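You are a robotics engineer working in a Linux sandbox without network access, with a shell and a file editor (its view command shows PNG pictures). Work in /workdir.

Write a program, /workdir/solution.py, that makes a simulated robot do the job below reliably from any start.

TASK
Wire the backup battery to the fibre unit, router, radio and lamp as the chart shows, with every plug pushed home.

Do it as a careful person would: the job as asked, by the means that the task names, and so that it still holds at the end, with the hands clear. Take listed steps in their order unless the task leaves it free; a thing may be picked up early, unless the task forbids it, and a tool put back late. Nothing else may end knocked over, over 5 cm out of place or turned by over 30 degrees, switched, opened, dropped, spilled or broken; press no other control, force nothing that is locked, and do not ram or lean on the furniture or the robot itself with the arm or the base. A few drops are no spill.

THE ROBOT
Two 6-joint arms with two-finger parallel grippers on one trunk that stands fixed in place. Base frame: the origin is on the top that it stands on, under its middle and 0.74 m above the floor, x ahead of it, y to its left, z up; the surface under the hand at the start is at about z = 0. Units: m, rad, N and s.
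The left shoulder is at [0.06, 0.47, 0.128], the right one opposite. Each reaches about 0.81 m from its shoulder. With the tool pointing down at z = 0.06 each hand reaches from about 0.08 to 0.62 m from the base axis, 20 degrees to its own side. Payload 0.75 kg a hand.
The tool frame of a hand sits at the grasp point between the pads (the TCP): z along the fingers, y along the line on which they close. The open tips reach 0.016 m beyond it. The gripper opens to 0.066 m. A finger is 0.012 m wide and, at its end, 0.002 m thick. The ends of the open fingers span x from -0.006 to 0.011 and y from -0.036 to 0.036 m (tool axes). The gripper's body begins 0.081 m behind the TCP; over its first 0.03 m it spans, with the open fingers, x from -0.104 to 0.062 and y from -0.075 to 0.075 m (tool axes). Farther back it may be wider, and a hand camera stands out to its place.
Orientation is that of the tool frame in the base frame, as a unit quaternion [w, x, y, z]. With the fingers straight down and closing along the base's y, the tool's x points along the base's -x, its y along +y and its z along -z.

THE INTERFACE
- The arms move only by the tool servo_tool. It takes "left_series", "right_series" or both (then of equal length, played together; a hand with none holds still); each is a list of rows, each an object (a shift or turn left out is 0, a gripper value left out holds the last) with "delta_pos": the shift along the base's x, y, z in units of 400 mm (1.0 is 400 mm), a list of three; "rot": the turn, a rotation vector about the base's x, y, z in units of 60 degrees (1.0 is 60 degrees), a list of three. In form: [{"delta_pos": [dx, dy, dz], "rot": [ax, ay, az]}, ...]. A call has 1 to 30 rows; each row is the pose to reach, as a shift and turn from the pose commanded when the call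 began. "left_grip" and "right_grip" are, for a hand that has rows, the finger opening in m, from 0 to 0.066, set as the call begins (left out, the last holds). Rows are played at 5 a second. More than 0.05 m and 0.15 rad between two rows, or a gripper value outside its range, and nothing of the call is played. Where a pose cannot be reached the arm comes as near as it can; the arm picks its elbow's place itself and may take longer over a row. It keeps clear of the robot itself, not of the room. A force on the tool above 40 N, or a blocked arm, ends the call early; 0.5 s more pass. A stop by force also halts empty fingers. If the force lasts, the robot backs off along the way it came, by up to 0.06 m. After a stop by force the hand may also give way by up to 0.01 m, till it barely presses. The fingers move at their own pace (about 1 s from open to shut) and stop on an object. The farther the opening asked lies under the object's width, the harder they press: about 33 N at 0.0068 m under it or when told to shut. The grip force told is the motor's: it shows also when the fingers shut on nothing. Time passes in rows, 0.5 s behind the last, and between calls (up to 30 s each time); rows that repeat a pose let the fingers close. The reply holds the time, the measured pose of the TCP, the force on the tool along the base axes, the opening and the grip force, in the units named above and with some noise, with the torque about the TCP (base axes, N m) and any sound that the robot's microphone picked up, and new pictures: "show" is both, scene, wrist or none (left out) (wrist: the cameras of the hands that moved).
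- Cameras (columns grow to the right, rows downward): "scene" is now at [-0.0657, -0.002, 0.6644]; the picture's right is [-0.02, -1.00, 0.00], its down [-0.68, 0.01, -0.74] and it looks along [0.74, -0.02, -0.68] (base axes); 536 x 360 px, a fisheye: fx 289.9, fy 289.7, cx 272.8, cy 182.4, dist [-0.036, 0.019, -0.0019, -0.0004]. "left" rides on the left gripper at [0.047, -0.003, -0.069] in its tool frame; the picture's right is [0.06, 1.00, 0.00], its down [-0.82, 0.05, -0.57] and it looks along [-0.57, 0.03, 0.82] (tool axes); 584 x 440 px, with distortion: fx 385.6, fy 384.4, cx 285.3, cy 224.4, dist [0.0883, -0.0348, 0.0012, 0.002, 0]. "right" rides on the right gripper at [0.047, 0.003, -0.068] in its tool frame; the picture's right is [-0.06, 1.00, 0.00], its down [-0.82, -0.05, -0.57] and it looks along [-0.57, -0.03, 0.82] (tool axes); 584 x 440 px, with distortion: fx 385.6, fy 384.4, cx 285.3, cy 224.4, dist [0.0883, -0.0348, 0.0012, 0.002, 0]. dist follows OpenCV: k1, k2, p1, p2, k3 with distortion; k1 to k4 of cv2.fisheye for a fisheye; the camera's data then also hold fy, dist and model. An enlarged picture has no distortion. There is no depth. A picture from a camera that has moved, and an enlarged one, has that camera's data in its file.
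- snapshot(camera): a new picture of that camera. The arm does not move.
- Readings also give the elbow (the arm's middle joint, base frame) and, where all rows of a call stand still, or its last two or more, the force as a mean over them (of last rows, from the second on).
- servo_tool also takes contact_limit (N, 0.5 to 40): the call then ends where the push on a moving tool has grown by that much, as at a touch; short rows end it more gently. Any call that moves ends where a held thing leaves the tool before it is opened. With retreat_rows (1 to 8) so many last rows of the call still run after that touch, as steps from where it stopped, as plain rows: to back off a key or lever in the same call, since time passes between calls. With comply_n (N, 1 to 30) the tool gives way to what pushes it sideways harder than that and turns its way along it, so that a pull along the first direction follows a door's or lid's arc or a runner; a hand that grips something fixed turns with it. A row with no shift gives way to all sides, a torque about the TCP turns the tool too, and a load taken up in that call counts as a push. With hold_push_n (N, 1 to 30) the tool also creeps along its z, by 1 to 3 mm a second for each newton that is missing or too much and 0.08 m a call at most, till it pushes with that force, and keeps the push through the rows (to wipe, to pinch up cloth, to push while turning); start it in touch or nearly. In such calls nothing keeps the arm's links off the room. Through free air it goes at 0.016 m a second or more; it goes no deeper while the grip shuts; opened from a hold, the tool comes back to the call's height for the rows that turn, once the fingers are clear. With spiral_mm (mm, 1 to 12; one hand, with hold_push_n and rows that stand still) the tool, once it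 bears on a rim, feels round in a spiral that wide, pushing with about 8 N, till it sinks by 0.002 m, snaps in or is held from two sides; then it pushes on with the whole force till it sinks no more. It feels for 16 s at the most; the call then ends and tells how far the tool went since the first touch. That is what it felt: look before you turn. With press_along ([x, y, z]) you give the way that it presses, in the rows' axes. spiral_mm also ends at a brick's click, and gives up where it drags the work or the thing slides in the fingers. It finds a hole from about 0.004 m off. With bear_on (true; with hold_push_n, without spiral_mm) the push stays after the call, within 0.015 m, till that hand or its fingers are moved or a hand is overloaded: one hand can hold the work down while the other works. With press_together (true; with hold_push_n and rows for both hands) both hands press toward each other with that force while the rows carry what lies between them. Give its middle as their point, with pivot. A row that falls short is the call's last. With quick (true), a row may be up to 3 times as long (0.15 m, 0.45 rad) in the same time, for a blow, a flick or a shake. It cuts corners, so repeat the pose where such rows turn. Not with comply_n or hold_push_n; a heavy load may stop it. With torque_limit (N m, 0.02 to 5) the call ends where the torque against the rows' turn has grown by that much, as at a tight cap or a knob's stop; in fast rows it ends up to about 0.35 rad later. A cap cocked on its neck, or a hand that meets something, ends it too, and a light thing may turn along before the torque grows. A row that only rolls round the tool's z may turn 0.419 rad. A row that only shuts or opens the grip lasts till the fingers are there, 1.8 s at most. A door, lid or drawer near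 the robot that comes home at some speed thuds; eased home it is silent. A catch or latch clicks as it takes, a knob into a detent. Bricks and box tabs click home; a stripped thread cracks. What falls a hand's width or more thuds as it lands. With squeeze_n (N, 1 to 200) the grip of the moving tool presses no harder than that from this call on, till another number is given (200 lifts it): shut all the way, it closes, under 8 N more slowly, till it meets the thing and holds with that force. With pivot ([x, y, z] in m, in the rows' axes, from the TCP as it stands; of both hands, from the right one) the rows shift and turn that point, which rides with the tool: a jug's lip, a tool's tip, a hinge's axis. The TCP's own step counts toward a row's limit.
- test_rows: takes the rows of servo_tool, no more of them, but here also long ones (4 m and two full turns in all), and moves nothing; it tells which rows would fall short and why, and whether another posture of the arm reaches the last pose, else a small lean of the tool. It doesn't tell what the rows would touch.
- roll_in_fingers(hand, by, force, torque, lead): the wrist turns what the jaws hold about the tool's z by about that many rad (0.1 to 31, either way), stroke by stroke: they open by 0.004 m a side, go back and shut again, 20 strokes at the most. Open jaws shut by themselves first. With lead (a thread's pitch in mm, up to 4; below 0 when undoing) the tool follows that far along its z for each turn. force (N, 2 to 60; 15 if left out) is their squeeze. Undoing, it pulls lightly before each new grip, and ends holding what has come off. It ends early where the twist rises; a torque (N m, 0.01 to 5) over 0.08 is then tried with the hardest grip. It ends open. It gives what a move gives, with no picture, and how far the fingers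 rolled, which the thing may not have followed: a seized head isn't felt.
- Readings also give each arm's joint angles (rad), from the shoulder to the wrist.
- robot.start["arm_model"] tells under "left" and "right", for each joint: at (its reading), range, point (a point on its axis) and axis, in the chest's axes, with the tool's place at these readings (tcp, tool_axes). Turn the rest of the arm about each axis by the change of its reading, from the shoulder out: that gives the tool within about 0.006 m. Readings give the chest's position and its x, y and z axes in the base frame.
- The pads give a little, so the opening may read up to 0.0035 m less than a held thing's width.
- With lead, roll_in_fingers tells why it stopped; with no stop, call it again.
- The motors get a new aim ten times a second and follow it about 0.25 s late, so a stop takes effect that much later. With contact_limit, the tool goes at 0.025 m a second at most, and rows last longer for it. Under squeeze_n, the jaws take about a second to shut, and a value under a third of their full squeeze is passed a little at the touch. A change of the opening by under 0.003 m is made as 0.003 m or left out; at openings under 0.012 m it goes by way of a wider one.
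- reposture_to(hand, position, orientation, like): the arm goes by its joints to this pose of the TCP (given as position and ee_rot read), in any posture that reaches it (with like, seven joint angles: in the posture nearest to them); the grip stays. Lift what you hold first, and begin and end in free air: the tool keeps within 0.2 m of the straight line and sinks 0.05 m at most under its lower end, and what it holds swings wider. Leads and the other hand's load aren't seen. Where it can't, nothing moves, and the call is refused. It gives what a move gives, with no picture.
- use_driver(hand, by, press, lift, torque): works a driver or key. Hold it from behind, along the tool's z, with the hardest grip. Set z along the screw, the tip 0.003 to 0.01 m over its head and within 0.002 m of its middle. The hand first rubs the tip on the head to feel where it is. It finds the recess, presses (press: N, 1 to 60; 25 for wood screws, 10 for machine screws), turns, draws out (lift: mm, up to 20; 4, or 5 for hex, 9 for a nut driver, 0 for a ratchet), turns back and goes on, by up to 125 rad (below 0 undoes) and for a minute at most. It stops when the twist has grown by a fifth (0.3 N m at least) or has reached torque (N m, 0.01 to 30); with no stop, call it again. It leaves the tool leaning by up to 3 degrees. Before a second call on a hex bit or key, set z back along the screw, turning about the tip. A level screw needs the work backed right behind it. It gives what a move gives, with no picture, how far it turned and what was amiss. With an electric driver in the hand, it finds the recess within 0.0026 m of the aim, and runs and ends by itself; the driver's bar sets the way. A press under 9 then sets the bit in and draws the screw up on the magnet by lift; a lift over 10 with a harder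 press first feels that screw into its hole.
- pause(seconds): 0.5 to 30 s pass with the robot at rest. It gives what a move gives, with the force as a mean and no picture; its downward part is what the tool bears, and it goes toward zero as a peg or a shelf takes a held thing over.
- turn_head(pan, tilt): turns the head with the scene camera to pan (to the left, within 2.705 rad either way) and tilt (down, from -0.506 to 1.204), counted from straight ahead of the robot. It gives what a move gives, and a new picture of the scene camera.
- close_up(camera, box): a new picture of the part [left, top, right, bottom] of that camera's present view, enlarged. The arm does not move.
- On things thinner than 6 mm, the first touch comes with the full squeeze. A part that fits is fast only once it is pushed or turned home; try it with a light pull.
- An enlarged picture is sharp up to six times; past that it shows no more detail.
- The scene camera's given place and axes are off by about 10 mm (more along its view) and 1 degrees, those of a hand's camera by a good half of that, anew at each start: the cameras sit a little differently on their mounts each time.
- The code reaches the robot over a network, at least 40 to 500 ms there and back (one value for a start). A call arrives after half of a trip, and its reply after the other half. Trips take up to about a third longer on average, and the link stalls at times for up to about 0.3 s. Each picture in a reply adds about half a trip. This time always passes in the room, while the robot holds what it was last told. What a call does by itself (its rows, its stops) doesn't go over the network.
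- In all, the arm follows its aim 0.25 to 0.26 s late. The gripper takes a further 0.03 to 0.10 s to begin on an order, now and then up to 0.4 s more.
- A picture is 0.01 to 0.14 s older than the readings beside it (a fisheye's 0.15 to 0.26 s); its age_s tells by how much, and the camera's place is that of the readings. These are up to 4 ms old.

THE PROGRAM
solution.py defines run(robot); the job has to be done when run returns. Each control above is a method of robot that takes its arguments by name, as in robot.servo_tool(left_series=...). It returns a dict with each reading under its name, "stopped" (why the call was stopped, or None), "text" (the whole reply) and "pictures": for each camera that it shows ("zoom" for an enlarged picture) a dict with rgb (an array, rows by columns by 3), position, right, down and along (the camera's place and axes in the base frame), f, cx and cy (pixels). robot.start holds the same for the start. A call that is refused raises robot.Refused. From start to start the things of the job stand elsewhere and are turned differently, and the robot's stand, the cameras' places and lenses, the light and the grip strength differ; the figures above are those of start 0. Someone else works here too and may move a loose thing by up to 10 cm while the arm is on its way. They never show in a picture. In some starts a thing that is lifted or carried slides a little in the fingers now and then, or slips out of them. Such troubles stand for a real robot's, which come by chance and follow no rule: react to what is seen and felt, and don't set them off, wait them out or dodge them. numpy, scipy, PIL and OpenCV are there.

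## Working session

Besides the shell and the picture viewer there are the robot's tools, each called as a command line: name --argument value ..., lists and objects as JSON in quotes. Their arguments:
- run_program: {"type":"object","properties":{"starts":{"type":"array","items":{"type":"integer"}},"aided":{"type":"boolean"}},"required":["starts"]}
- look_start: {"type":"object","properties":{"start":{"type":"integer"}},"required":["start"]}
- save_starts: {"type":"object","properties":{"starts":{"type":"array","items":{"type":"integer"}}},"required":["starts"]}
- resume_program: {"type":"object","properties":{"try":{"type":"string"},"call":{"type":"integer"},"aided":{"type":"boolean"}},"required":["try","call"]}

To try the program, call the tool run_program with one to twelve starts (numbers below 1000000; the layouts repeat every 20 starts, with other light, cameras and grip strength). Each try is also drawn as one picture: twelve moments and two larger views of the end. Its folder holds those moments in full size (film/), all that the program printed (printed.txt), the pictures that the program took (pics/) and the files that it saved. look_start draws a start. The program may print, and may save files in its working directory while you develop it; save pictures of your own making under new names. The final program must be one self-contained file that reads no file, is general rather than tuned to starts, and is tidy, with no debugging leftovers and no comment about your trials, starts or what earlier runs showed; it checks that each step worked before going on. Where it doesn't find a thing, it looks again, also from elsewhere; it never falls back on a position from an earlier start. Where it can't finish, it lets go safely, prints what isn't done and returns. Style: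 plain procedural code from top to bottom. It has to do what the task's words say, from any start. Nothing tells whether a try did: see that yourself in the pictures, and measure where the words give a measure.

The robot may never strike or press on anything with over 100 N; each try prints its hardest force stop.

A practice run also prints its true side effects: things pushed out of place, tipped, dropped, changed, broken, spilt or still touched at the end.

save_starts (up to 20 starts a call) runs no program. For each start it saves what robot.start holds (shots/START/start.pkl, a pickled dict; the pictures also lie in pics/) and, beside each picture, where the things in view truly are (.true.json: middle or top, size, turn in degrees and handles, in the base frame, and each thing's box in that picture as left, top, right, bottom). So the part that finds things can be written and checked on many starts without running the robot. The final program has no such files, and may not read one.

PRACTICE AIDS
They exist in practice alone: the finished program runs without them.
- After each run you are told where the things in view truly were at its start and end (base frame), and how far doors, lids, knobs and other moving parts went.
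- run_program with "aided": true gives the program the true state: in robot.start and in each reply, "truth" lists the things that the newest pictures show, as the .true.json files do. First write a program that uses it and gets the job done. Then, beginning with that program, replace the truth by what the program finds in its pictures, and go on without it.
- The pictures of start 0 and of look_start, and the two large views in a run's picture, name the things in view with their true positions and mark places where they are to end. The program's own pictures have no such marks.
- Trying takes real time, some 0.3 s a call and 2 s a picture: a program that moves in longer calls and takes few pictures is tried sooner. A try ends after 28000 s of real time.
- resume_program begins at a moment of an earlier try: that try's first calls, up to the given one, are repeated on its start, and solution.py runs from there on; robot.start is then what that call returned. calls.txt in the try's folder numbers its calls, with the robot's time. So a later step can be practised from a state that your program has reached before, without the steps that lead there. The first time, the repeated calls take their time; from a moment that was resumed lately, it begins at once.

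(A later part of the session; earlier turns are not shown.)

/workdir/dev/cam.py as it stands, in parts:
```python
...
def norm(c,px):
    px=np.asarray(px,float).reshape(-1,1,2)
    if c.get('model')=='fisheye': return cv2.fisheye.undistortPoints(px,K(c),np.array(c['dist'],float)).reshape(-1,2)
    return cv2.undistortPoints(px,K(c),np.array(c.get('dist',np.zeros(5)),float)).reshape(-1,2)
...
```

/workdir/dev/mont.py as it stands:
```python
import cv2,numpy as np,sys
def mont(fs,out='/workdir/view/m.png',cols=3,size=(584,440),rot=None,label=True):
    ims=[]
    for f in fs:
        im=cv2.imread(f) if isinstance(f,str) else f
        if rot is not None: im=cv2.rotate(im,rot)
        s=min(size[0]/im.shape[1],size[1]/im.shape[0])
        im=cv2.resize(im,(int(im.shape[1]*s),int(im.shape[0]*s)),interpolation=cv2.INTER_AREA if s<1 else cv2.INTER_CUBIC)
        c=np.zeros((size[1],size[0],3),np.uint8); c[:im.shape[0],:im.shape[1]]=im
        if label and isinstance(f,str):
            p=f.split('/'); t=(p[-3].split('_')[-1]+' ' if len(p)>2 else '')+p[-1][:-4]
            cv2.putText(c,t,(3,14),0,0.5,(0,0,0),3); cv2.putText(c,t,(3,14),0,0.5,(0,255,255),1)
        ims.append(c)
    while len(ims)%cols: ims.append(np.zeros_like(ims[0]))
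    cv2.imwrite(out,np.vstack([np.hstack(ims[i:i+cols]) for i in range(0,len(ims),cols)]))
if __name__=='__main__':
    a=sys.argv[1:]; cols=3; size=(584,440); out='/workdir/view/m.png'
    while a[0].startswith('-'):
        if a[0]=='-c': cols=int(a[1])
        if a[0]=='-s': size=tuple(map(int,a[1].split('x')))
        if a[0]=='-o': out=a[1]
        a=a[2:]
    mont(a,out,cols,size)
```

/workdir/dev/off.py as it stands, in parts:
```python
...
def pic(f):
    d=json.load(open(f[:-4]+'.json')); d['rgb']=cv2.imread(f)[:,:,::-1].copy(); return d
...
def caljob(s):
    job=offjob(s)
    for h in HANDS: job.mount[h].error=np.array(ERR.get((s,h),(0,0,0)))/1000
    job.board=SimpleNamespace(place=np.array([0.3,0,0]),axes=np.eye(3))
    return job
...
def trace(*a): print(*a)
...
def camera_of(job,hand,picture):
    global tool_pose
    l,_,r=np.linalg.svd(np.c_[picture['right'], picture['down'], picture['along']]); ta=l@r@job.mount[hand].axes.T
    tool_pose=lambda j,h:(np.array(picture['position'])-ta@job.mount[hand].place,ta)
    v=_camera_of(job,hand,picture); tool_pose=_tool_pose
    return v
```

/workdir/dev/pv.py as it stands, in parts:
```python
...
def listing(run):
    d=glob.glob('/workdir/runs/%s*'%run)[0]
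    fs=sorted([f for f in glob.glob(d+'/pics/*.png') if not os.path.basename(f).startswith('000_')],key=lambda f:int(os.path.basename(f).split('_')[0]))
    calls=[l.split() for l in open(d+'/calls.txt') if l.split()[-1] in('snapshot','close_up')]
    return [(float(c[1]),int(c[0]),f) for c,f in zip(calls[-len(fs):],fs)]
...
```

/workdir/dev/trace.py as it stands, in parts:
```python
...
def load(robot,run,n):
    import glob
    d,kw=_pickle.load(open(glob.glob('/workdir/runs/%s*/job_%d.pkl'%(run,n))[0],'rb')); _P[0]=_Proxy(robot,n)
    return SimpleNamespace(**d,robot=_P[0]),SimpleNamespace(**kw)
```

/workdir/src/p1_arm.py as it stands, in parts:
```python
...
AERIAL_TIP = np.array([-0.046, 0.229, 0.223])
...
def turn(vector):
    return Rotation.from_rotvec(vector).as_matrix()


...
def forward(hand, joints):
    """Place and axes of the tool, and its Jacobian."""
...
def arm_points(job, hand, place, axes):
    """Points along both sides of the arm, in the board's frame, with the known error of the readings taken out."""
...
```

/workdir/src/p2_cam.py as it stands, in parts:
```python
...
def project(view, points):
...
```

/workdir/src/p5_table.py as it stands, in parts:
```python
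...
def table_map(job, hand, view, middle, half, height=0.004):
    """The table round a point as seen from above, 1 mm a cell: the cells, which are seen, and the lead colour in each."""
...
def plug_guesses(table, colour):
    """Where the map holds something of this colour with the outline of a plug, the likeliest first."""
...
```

View /workdir/view/m.png

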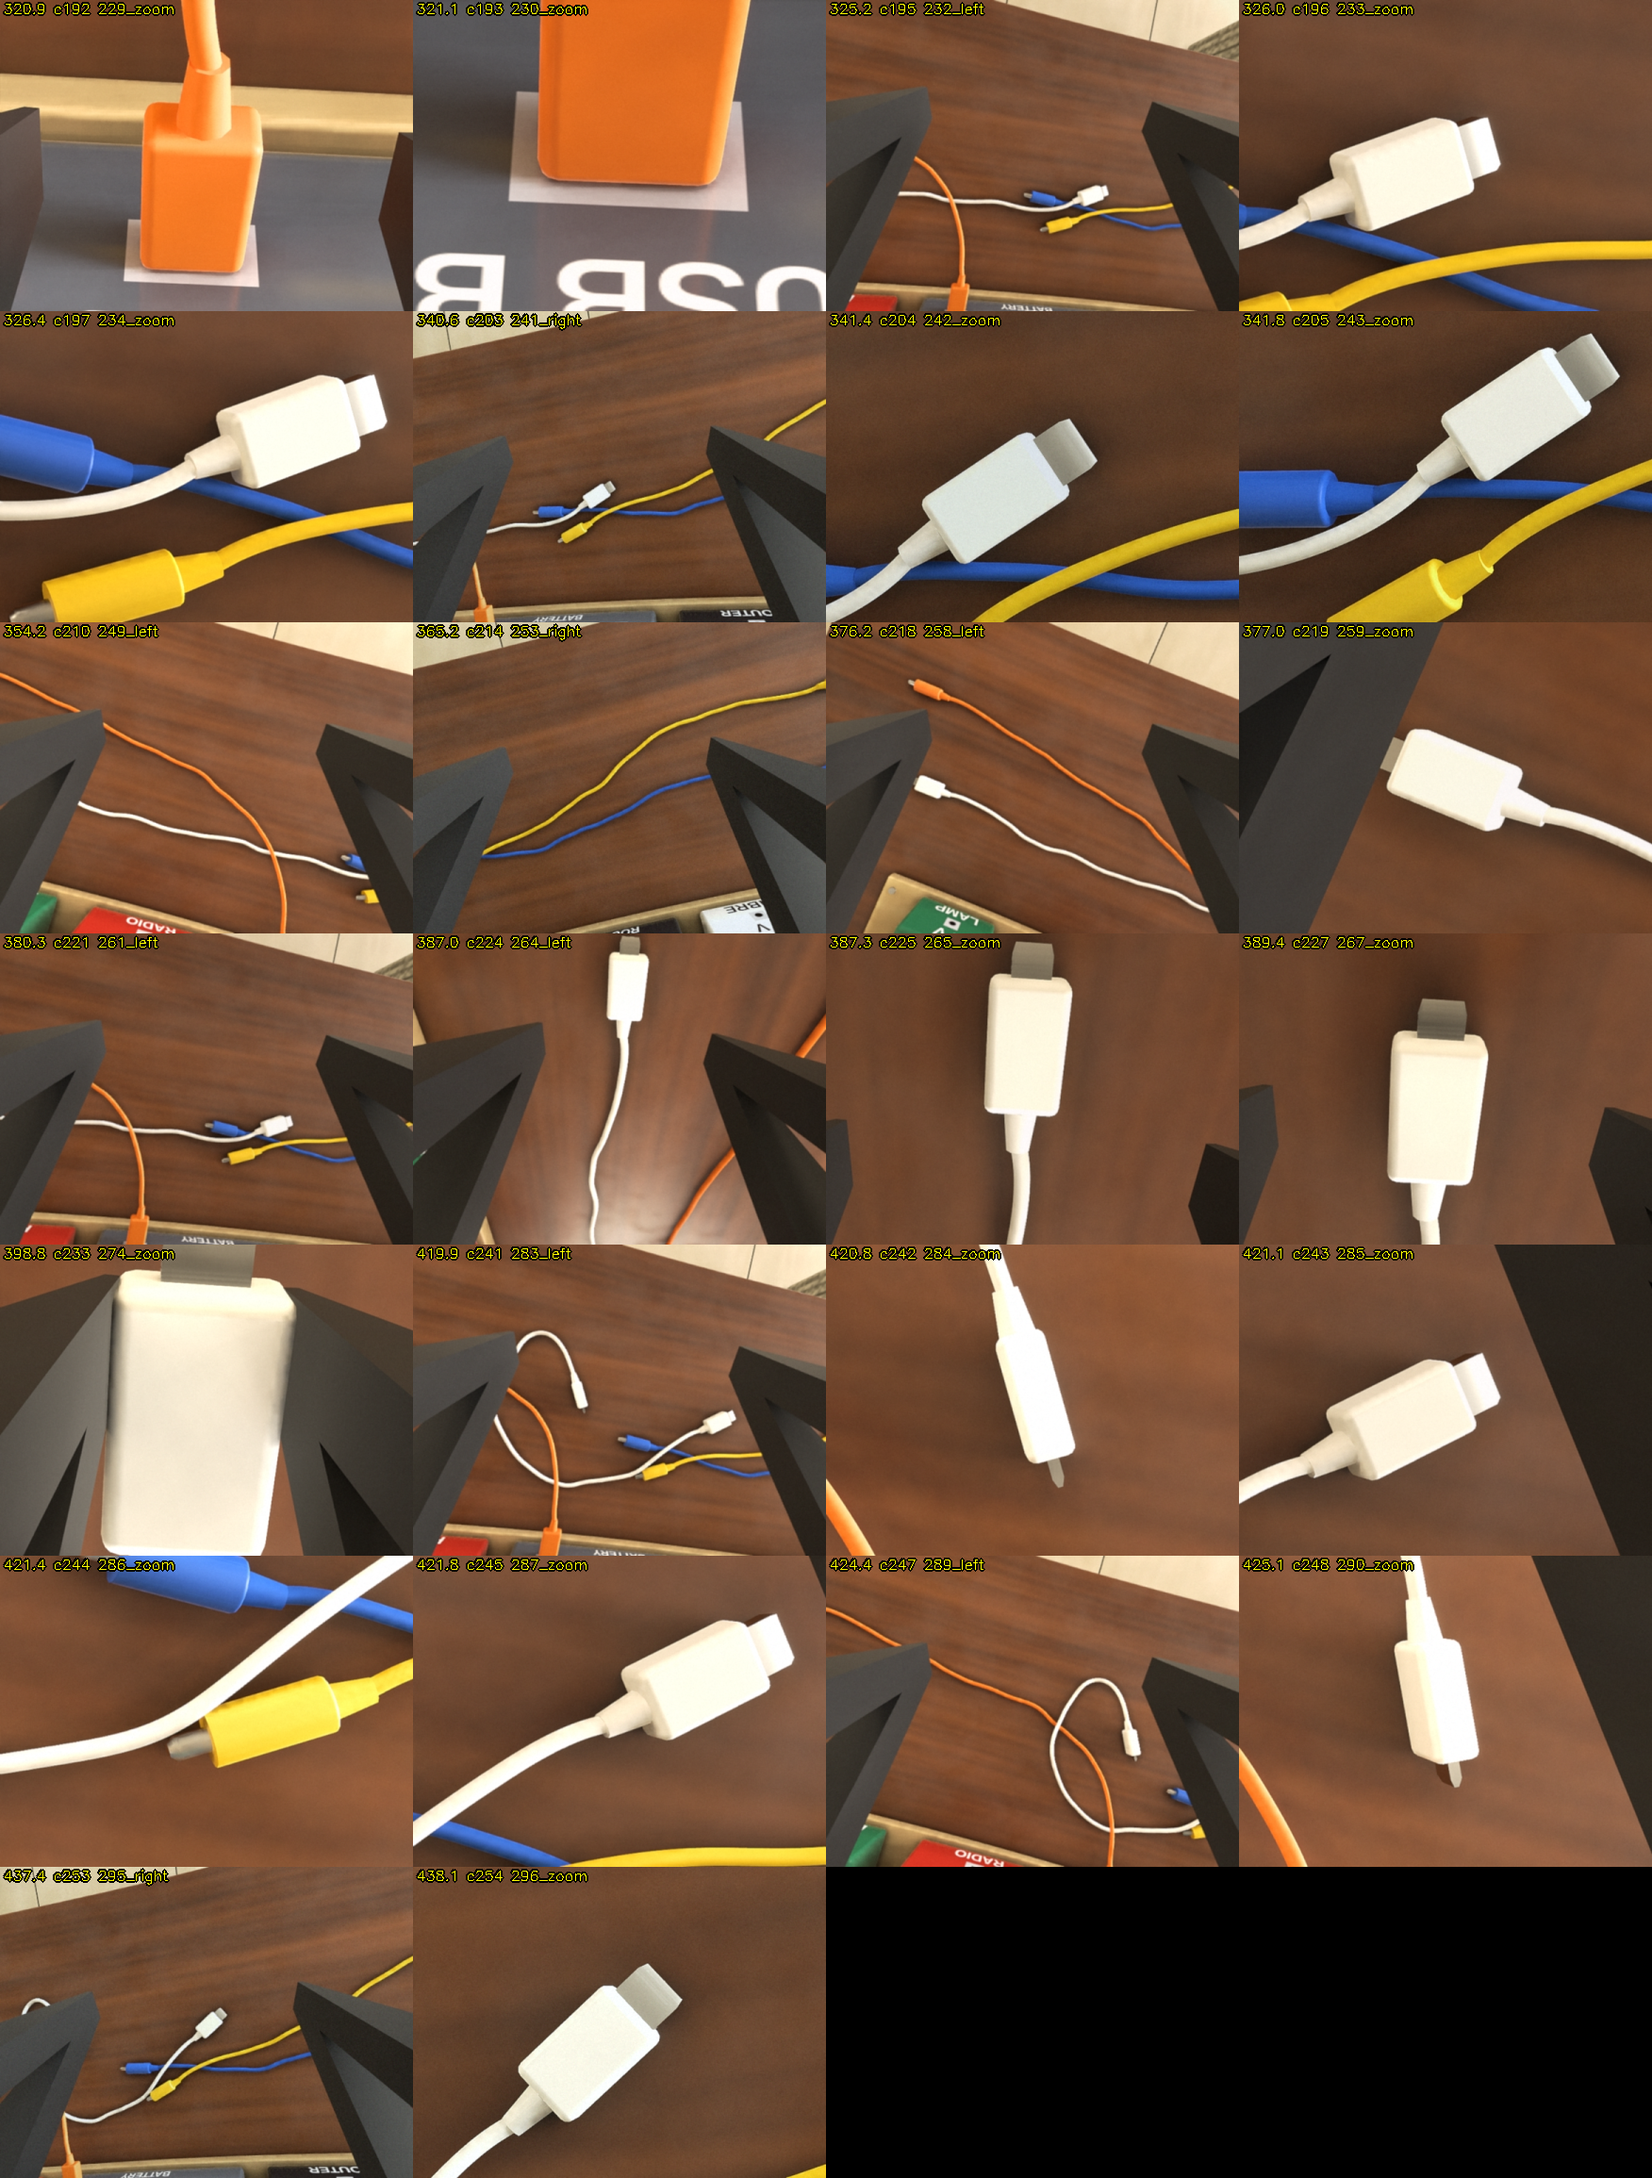

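```bash
cd /workdir && cat > dev/t21.py <<'E'
exec(open('/workdir/dev/off.py').read())
import os
for f in sorted(glob.glob('/workdir/runs/*/servo.txt')):
    S=np.loadtxt(f,ndmin=2); s=int(f.split('start')[1].split('/')[0].split('_')[0]) if 'start' in f else 0
    job=caljob(s); job.board.place=np.array({0:[0.317,-0.025,0],1:[0.316,0.03,0],2:[0.315,-0.075,0]}[s])
    out=[]
    for r in S:
        if r[1]<0: continue
        q=r[9:15]; p,a,_=forward('left',q)
        job.tilt['left']=np.eye(3)
        pts=arm_points(job,'left',p,a); d=np.linalg.norm(pts-AERIAL_TIP,axis=1)
        job.tilt['left']=turn(np.radians({0:[0.3,-3.8,0.2],1:[-1,-1.1,-1.9],2:[0,0,0]}[s]))
        p2=arm_points(job,'left',p,a); d2=np.linalg.norm(p2-AERIAL_TIP,axis=1)
        out.append((d.min(),d2.min(),r[0],r[2],d.argmin()//42,d.argmin()%42,*(p2[d2.argmin()]-AERIAL_TIP),*p))
    out.sort(); print(f); print(np.array(out[:5]))
E
python3 dev/t21.py; python3 dev/pv.py 031_start2 -c 2 -s 584x440 30:80
```

```text
/workdir/runs/025_start0/servo.txt
[[  0.041   0.029 155.      0.      2.     17.     -0.001  -0.002   0.029   0.381   0.047   0.049]
 [  0.048   0.038 156.      0.      2.     18.      0.     -0.006   0.037   0.373   0.049   0.048]
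 [  0.059   0.051 170.      0.      1.     19.     -0.001  -0.011   0.05    0.376   0.046   0.056]
 [  0.061   0.055 171.      0.      1.     19.      0.001  -0.017   0.053   0.369   0.047   0.055]
 [  0.063   0.057 173.      0.      1.     20.      0.014  -0.002   0.055   0.365   0.048   0.054]]
/workdir/runs/026_start0/servo.txt
[[  0.042   0.031 157.      0.      2.     17.     -0.002  -0.001   0.031   0.38    0.047   0.049]
 [  0.048   0.038 158.      0.      2.     18.      0.     -0.007   0.037   0.373   0.048   0.048]
 [  0.048   0.038 156.      0.      2.     18.     -0.001  -0.008   0.037   0.372   0.047   0.049]
 [  0.051   0.043 155.      0.      1.     18.     -0.006  -0.007   0.042   0.365   0.046   0.049]
 [  0.059   0.052 195.      0.      1.     19.     -0.002  -0.01    0.051   0.376   0.047   0.055]]
/workdir/runs/027_start0/servo.txt
[[  0.053   0.043 265.      0.      2.     18.      0.002  -0.004   0.043   0.391   0.049   0.059]
 [  0.053   0.043 252.      0.      2.     18.      0.001  -0.004   0.043   0.391   0.049   0.058]
 [  0.053   0.043 239.      0.      2.     18.      0.001  -0.004   0.043   0.391   0.049   0.059]
 [  0.054   0.044 226.      0.      2.     18.      0.001  -0.004   0.044   0.391   0.048   0.059]
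 [  0.054   0.044 213.      0.      2.     18.      0.001  -0.003   0.044   0.391   0.049   0.058]]
/workdir/runs/028_start0/servo.txt
[[  0.071   0.067 217.      0.      1.     22.      0.008  -0.013   0.065   0.339   0.048   0.054]
 [  0.072   0.068 220.      0.      1.     22.      0.007  -0.011   0.066   0.339   0.049   0.054]
 [  0.073   0.069 223.      0.      1.     22.      0.006  -0.009   0.068   0.339   0.049   0.054]
 [  0.073   0.068 226.      0.      1.     22.      0.005  -0.01    0.067   0.335   0.049   0.054]
 [  0.073   0.069 229.      0.      0.     23.      0.01   -0.018   0.066   0.333   0.048   0.054]]
/workdir/runs/029_start0/servo.txt
[[  0.073   0.069 227.      0.      1.     22.      0.006  -0.01    0.068   0.338   0.049   0.055]
 [  0.074   0.07  228.      0.      0.     22.      0.008  -0.021   0.066   0.33    0.045   0.056]
 [  0.074   0.071 237.      0.      2.     24.      0.014  -0.011   0.069   0.353   0.051   0.054]
 [  0.074   0.071 236.      0.      2.     24.      0.013  -0.012   0.069   0.353   0.052   0.054]
 [  0.075   0.072 241.      1.      2.     24.      0.018  -0.01    0.069   0.351   0.056   0.058]]
/workdir/runs/030_start0/servo.txt
[[  0.071   0.068 242.      0.      2.     24.      0.02   -0.012   0.064   0.351   0.055   0.051]
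 [  0.072   0.068 244.      0.      2.     24.      0.019  -0.013   0.064   0.35    0.054   0.052]
 [  0.072   0.069 243.      0.      2.     24.      0.02   -0.013   0.064   0.351   0.054   0.053]
 [  0.072   0.069 246.      1.      2.     24.      0.018  -0.012   0.065   0.349   0.054   0.052]
 [  0.072   0.069 245.      0.      2.     24.      0.019  -0.014   0.065   0.35    0.053   0.053]]
/workdir/runs/031_start0/servo.txt
[[ 0.04   0.025 32.     1.     1.    16.     0.003  0.008  0.023  0.383  0.003  0.076]
 [ 0.04   0.025 33.     0.     1.    16.     0.003  0.008  0.024  0.383  0.004  0.075]
 [ 0.04   0.025 17.     0.     1.    16.     0.003  0.007  0.023  0.384  0.003  0.077]
 [ 0.04   0.025 16.     1.     1.    16.     0.003  0.007  0.023  0.384  0.003  0.077]
 [ 0.047  0.019 34.     0.     1.    15.     0.003  0.014  0.013  0.39   0.006  0.116]]
/workdir/runs/031_start1/servo.txt
[[   0.036    0.032  148.       0.       2.      13.       0.001   -0.       0.032    0.484    0.047    0.021]
 [   0.036    0.032  149.       0.       2.      13.       0.001   -0.       0.032    0.485    0.046    0.021]
 [   0.039    0.029   24.       0.       0.      12.      -0.008   -0.       0.028    0.377    0.006    0.081]
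 [   0.039    0.036  147.       0.       2.      13.       0.008   -0.005    0.034    0.485    0.05     0.029]
 [   0.043    0.032 1073.       0.       0.      12.       0.005    0.001    0.032    0.412    0.061    0.074]]
/workdir/runs/031_start2/servo.txt
[[ 0.162  0.162 49.     0.     2.    26.     0.059  0.076  0.13   0.419  0.091  0.157]
 [ 0.162  0.162 48.     0.     2.    26.     0.059  0.076  0.13   0.419  0.091  0.157]
 [ 0.162  0.162 14.     0.     2.    27.     0.067  0.071  0.129  0.418  0.09   0.158]
 [ 0.162  0.162 13.     0.     2.    27.     0.067  0.071  0.129  0.417  0.091  0.158]
 [ 0.168  0.168 25.     0.     2.    41.     0.161  0.008  0.048  0.416  0.138  0.156]]
```

View /workdir/view/m.png

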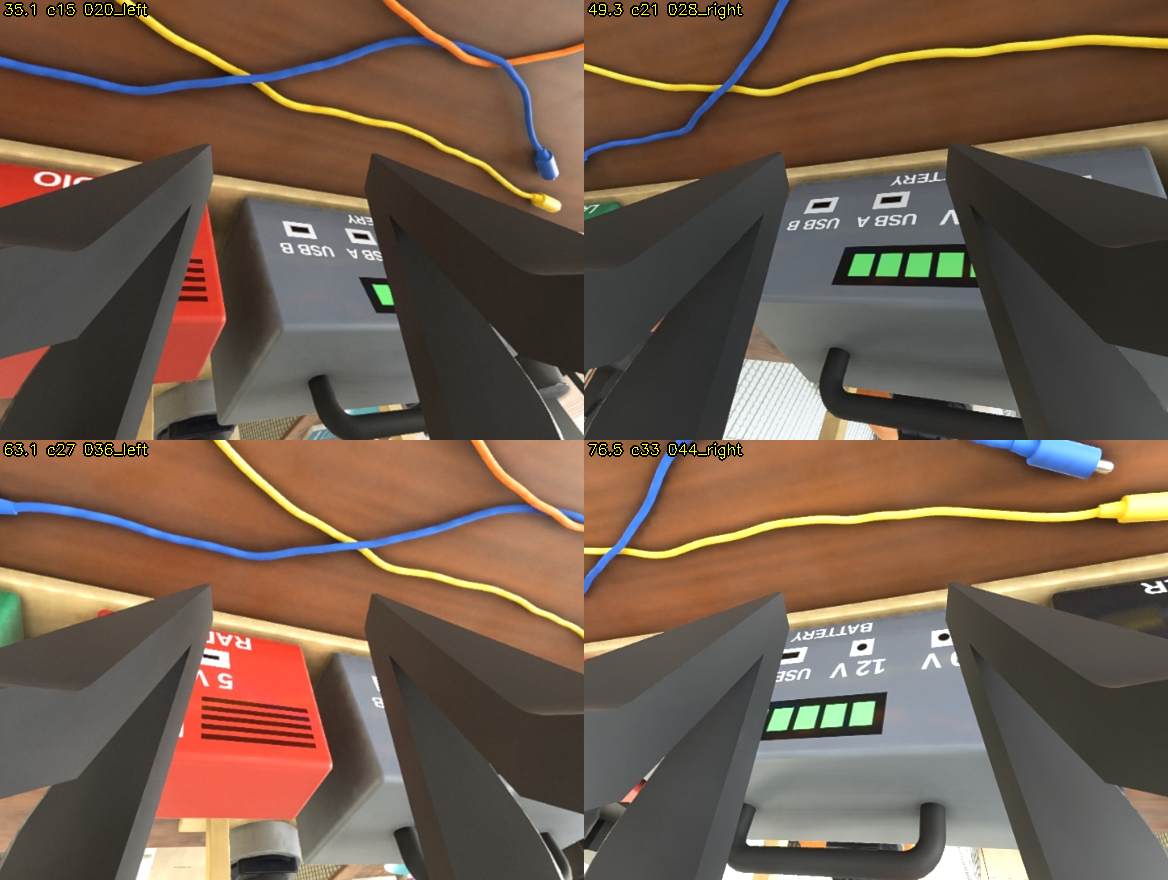

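```bash
cd /workdir && ls runs/031_start0/film runs/031_start0/pics; grep -il aerial dev/*.py
```

```text
runs/031_start0/film:
00_0s.png
01_5s.png
02_17s.png
03_22s.png
04_29s.png
05_41s.png
06_47s.png
07_60s.png
08_67s.png
09_73s.png
10_85s.png
11_88s.png

runs/031_start0/pics:
000_left.json
000_left.png
000_right.json
000_right.png
000_scene.json
000_scene.png
007_zoom.json
007_zoom.png
014_zoom.json
014_zoom.png
021_left.json
021_left.png
029_zoom.json
029_zoom.png
036_zoom.json
036_zoom.png
043_left.json
043_left.png
dev/t21.py
```

```bash
cd /workdir && awk '$2>=1684 && $2<=2100' runs/031_start1/trace.txt | grep -v "recognise\| look \| hole" | cut -c1-170 | head -70; python3 dev/pv.py 031_start1 -c 4 452 494 510 519 551 570 605 642 676 1406 1423 1526 1566 1611 1653 1690
```

```text
1040 1684 == connect USB A 1684
1046 1695 shift [0.4204 0.086 0.006] 149.5 to [0.3973 0.045 0.005] -172.4 {'hand': 'left', 'facing': 0, 'pitch': 0, 'roll': 0}
1050 1702 pick white flat {'hand': 'left', 'facing': 0, 'pitch': 0, 'roll': 0} [0.4223 0.081 0.007] 149.2 -0.008 0
1055 1710  down [0.7487 1.089 1.44] 0.017
1058 1714 held 0.8749 [11.16 -0.061 11.18] [34.05 0.087 8.991] [-8.577 2.06 -179.5] 0.016
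1062 1724 == connect USB A 1724
1068 1734 shift [0.3984 0.077 0.006] 127.5 to [0.4273 0.075 0.005] -166.9 {'hand': 'left', 'facing': 0, 'pitch': 0, 'roll': 0}
1072 1742 pick white flat {'hand': 'left', 'facing': 0, 'pitch': -10, 'roll': 0} [0.4 0.072 0.007] 127.2 -0.008 0
1072 1742 SETBACK the white plug cannot be taken this way
1074 1746 == connect USB A 1746
1077 1752 shift [0.4 0.072 0.007] 127.2 to [0.4273 0.075 0.005] -166.8 {'hand': 'left', 'facing': 0, 'pitch': 0, 'roll': 0}
1081 1761 pick white flat {'hand': 'left', 'facing': 0, 'pitch': 0, 'roll': 10} [0.4007 0.071 0.005] 127.7 0.004 0
1086 1768  down [-0.7322 -0.3614 -3.08] 0.015
1089 1772 held 0.786 [2.525 0.088 7.433] [24.73 0.3596 1.448] [-23.58 3.13 -178] 0.016
1093 1783 == connect 9 V 1783
1099 1798 inspect 9 V {'hand': 'right', 'facing': 180, 'pitch': 18, 'roll': 0, 'lean': 20, 'cost': np.float64(36.34293515952139)} 0.9946 [11.39 -0.1316 -1.121] [0.011 -1.
1100 1798  sight 0.9703 miss [11.39 -0.9229 -1.525] gap 0.6643 [0.012 -1.071 -1.173] at [318.8 -49.89 41.2] [-2.074 -0.2316 1.317] F [-3.3 -1.6 1.9]
1100 1798 == connect 12 V 1798
1102 1800 inspect 12 V {'hand': 'right', 'facing': 180, 'pitch': 14, 'roll': 0, 'lean': 20, 'cost': np.float64(40.63847747653723)} 0.9759 [11.13 0.010 -1.152] [0.012 -1.0
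1103 1800  sight 0.956 miss [11.13 -0.7601 -1.261] gap 0.2967 [0.013 -1.059 -1.35] at [318.5 0.4302 40.34] [-2.282 -0.9069 1.357] F [-0.5 -2.1 3]
1103 1800 == connect router 1800
1105 1804 inspect router {'hand': 'right', 'facing': 180, 'pitch': 18, 'roll': 0, 'lean': 0, 'cost': np.float64(30.31645025025351)} 0.9406 [10.73 0.5464 -0.8204] [-0.004 
1106 1804  sight 0.987 miss [10.73 -0.075 -1.266] gap 0.1295 [-0.005 0.5304 -0.9188] at [318.6 -179.3 43.39] [-2.07 0.2452 0.8405] F [0.2 -0.2 3.6]
1106 1804 == connect fibre unit 1804
1108 1807 inspect fibre unit {'hand': 'right', 'facing': 180, 'pitch': 18, 'roll': 0, 'lean': 0, 'cost': np.float64(29.087499558414308)} 0.9199 [9.767 0.5274 0.078] [-0.0
1109 1807  sight 0.9498 miss [9.765 -0.064 -0.4163] gap 0.045 [-0.001 0.1552 -0.5346] at [316.8 -323.8 44.28] [-1.824 -0.025 0.9069] F [1.6 0.4 4.8]
1109 1807 == connect radio 1807
1133 1854 shift [0.4297 0.085 0.007] -26.31 to [0.4423 0.205 0.005] 158 {'hand': 'left', 'facing': 180, 'pitch': 0, 'roll': 0}
1137 1860 pick white small {'hand': 'left', 'facing': 180, 'pitch': 0, 'roll': 0} [0.4356 0.079 0.007] -26.81 0.004 0
1142 1868  down [-0.2413 1.545 -0.7923] 0.018
1145 1872 held 0.8131 [7.58 0.043 12] [-12.9 -0.2346 11.26] [0.7643 -2.076 0.7906] 0.016
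1150 1887 == connect radio 1887
1182 1945 SETBACK no loose white plug is in sight
1184 1949 == connect radio 1949
1219 2015 SETBACK no loose white plug is in sight
1221 2020 == connect radio 2020
1256 2086 SETBACK no loose white plug is in sight
1258 2090 == connect radio 2090
```

View /workdir/view/m.png

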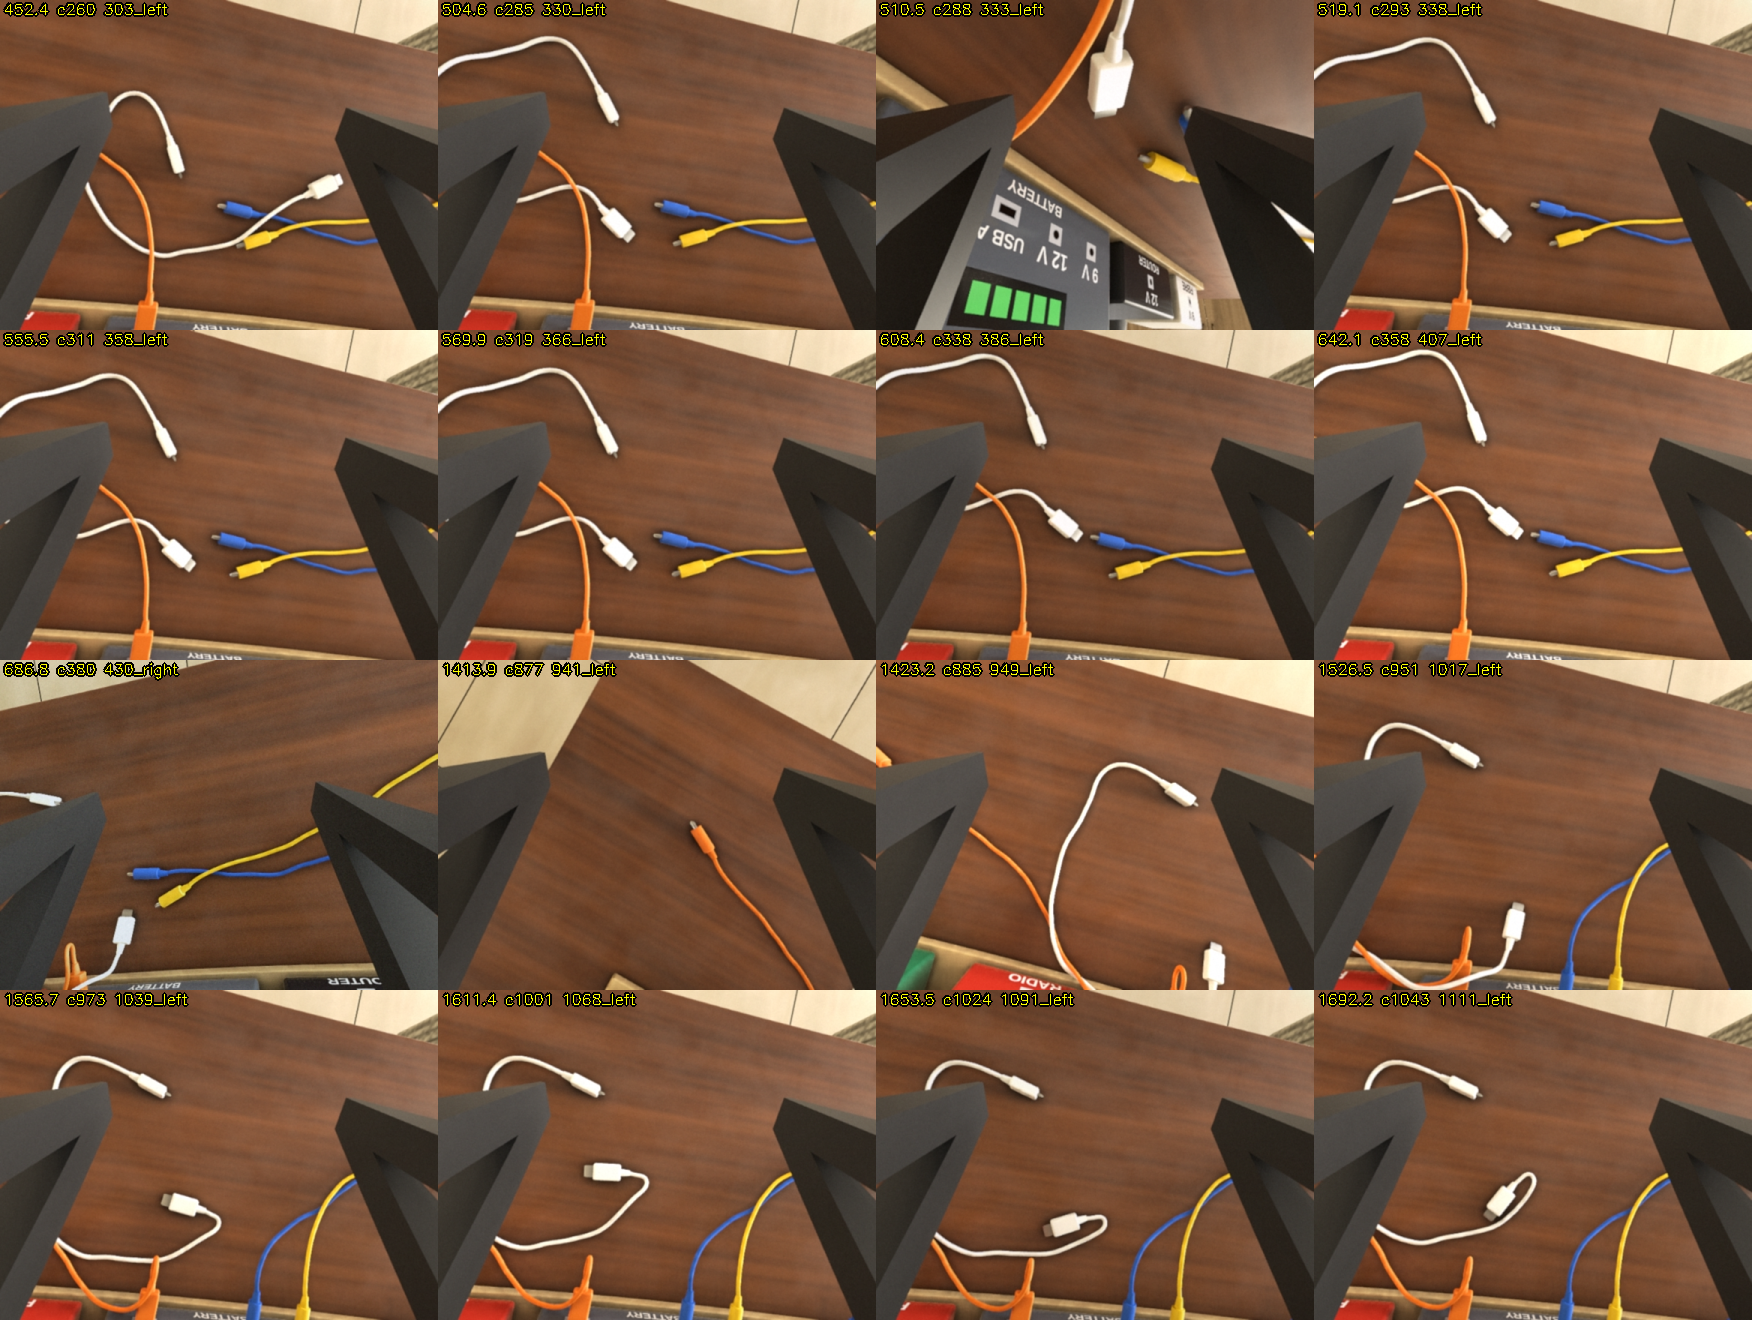

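```bash
cd /workdir && cat > dev/mkset.py <<'E'
# build a test set of (view, guess, colour) from a run's recognise lines
exec(open('/workdir/dev/off.py').read())
run=sys.argv[1]; d=glob.glob('/workdir/runs/%s*'%run)[0]
L=listing(run); bycall={c:(t,f) for t,c,f in L}
pk=sorted(glob.glob(d+'/job_*.pkl'),key=lambda f:int(f.split('_')[-1][:-4]))
dd,_=pickle.load(open(pk[0],'rb')); job=SimpleNamespace(**dd)
cases={}
for l in open(d+'/trace.txt'):
    w=l.split()
    if w[2]=='recognise': cases.setdefault(int(w[0]),w[3])
out=[]; cache={}
for c,colour in cases.items():
    t,f=bycall[c]
    snaps=[x for x in L if x[1]<c and not x[2].endswith('zoom.png')]; ts,cs,fs=snaps[-1]; hand=fs.split('_')[-1][:-4]
    if (cs,colour) not in cache:
        v=camera_of(job,hand,pic(fs)); job.reading[hand+'_opening']=0.066 if v.place[2]>0.2 else 0.05
        ray=v.axes[:,2]; mid=v.place-ray*v.place[2]/ray[2]
        if v.place[2]<0.2:
            z=camera_of(job,hand,pic([x for x in L if x[1]>cs][0][2])); r=z.axes@np.r_[(np.array([292,220])-z.centre)/z.focal,1]; mid=z.place-r*z.place[2]/r[2]
        tb=table_map(job,hand,v,mid,(0.16,0.18) if v.place[2]>0.2 else (0.06,0.06))
        cache[cs,colour]=plug_guesses(tb,colour),job.reading[hand+'_opening']
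    gs,op=cache[cs,colour]
    if not gs: continue
    v=camera_of(job,hand,pic(f))
    g=min(gs,key=lambda g:np.linalg.norm(project(v,g.place)-[292,220]))
    if np.linalg.norm(project(v,g.place)-[292,220])>170: continue
    out.append(dict(t=t,c=c,f=f,hand=hand,colour=colour,guess=g,opening=op))
pickle.dump((job,out),open('/workdir/dev/set_%s.pkl'%run,'wb')); print(len(out))
E
time python3 dev/mkset.py 031_start1
```

```text
353
real	1m23.940s
user	1m21.293s
sys	0m1.254s
```

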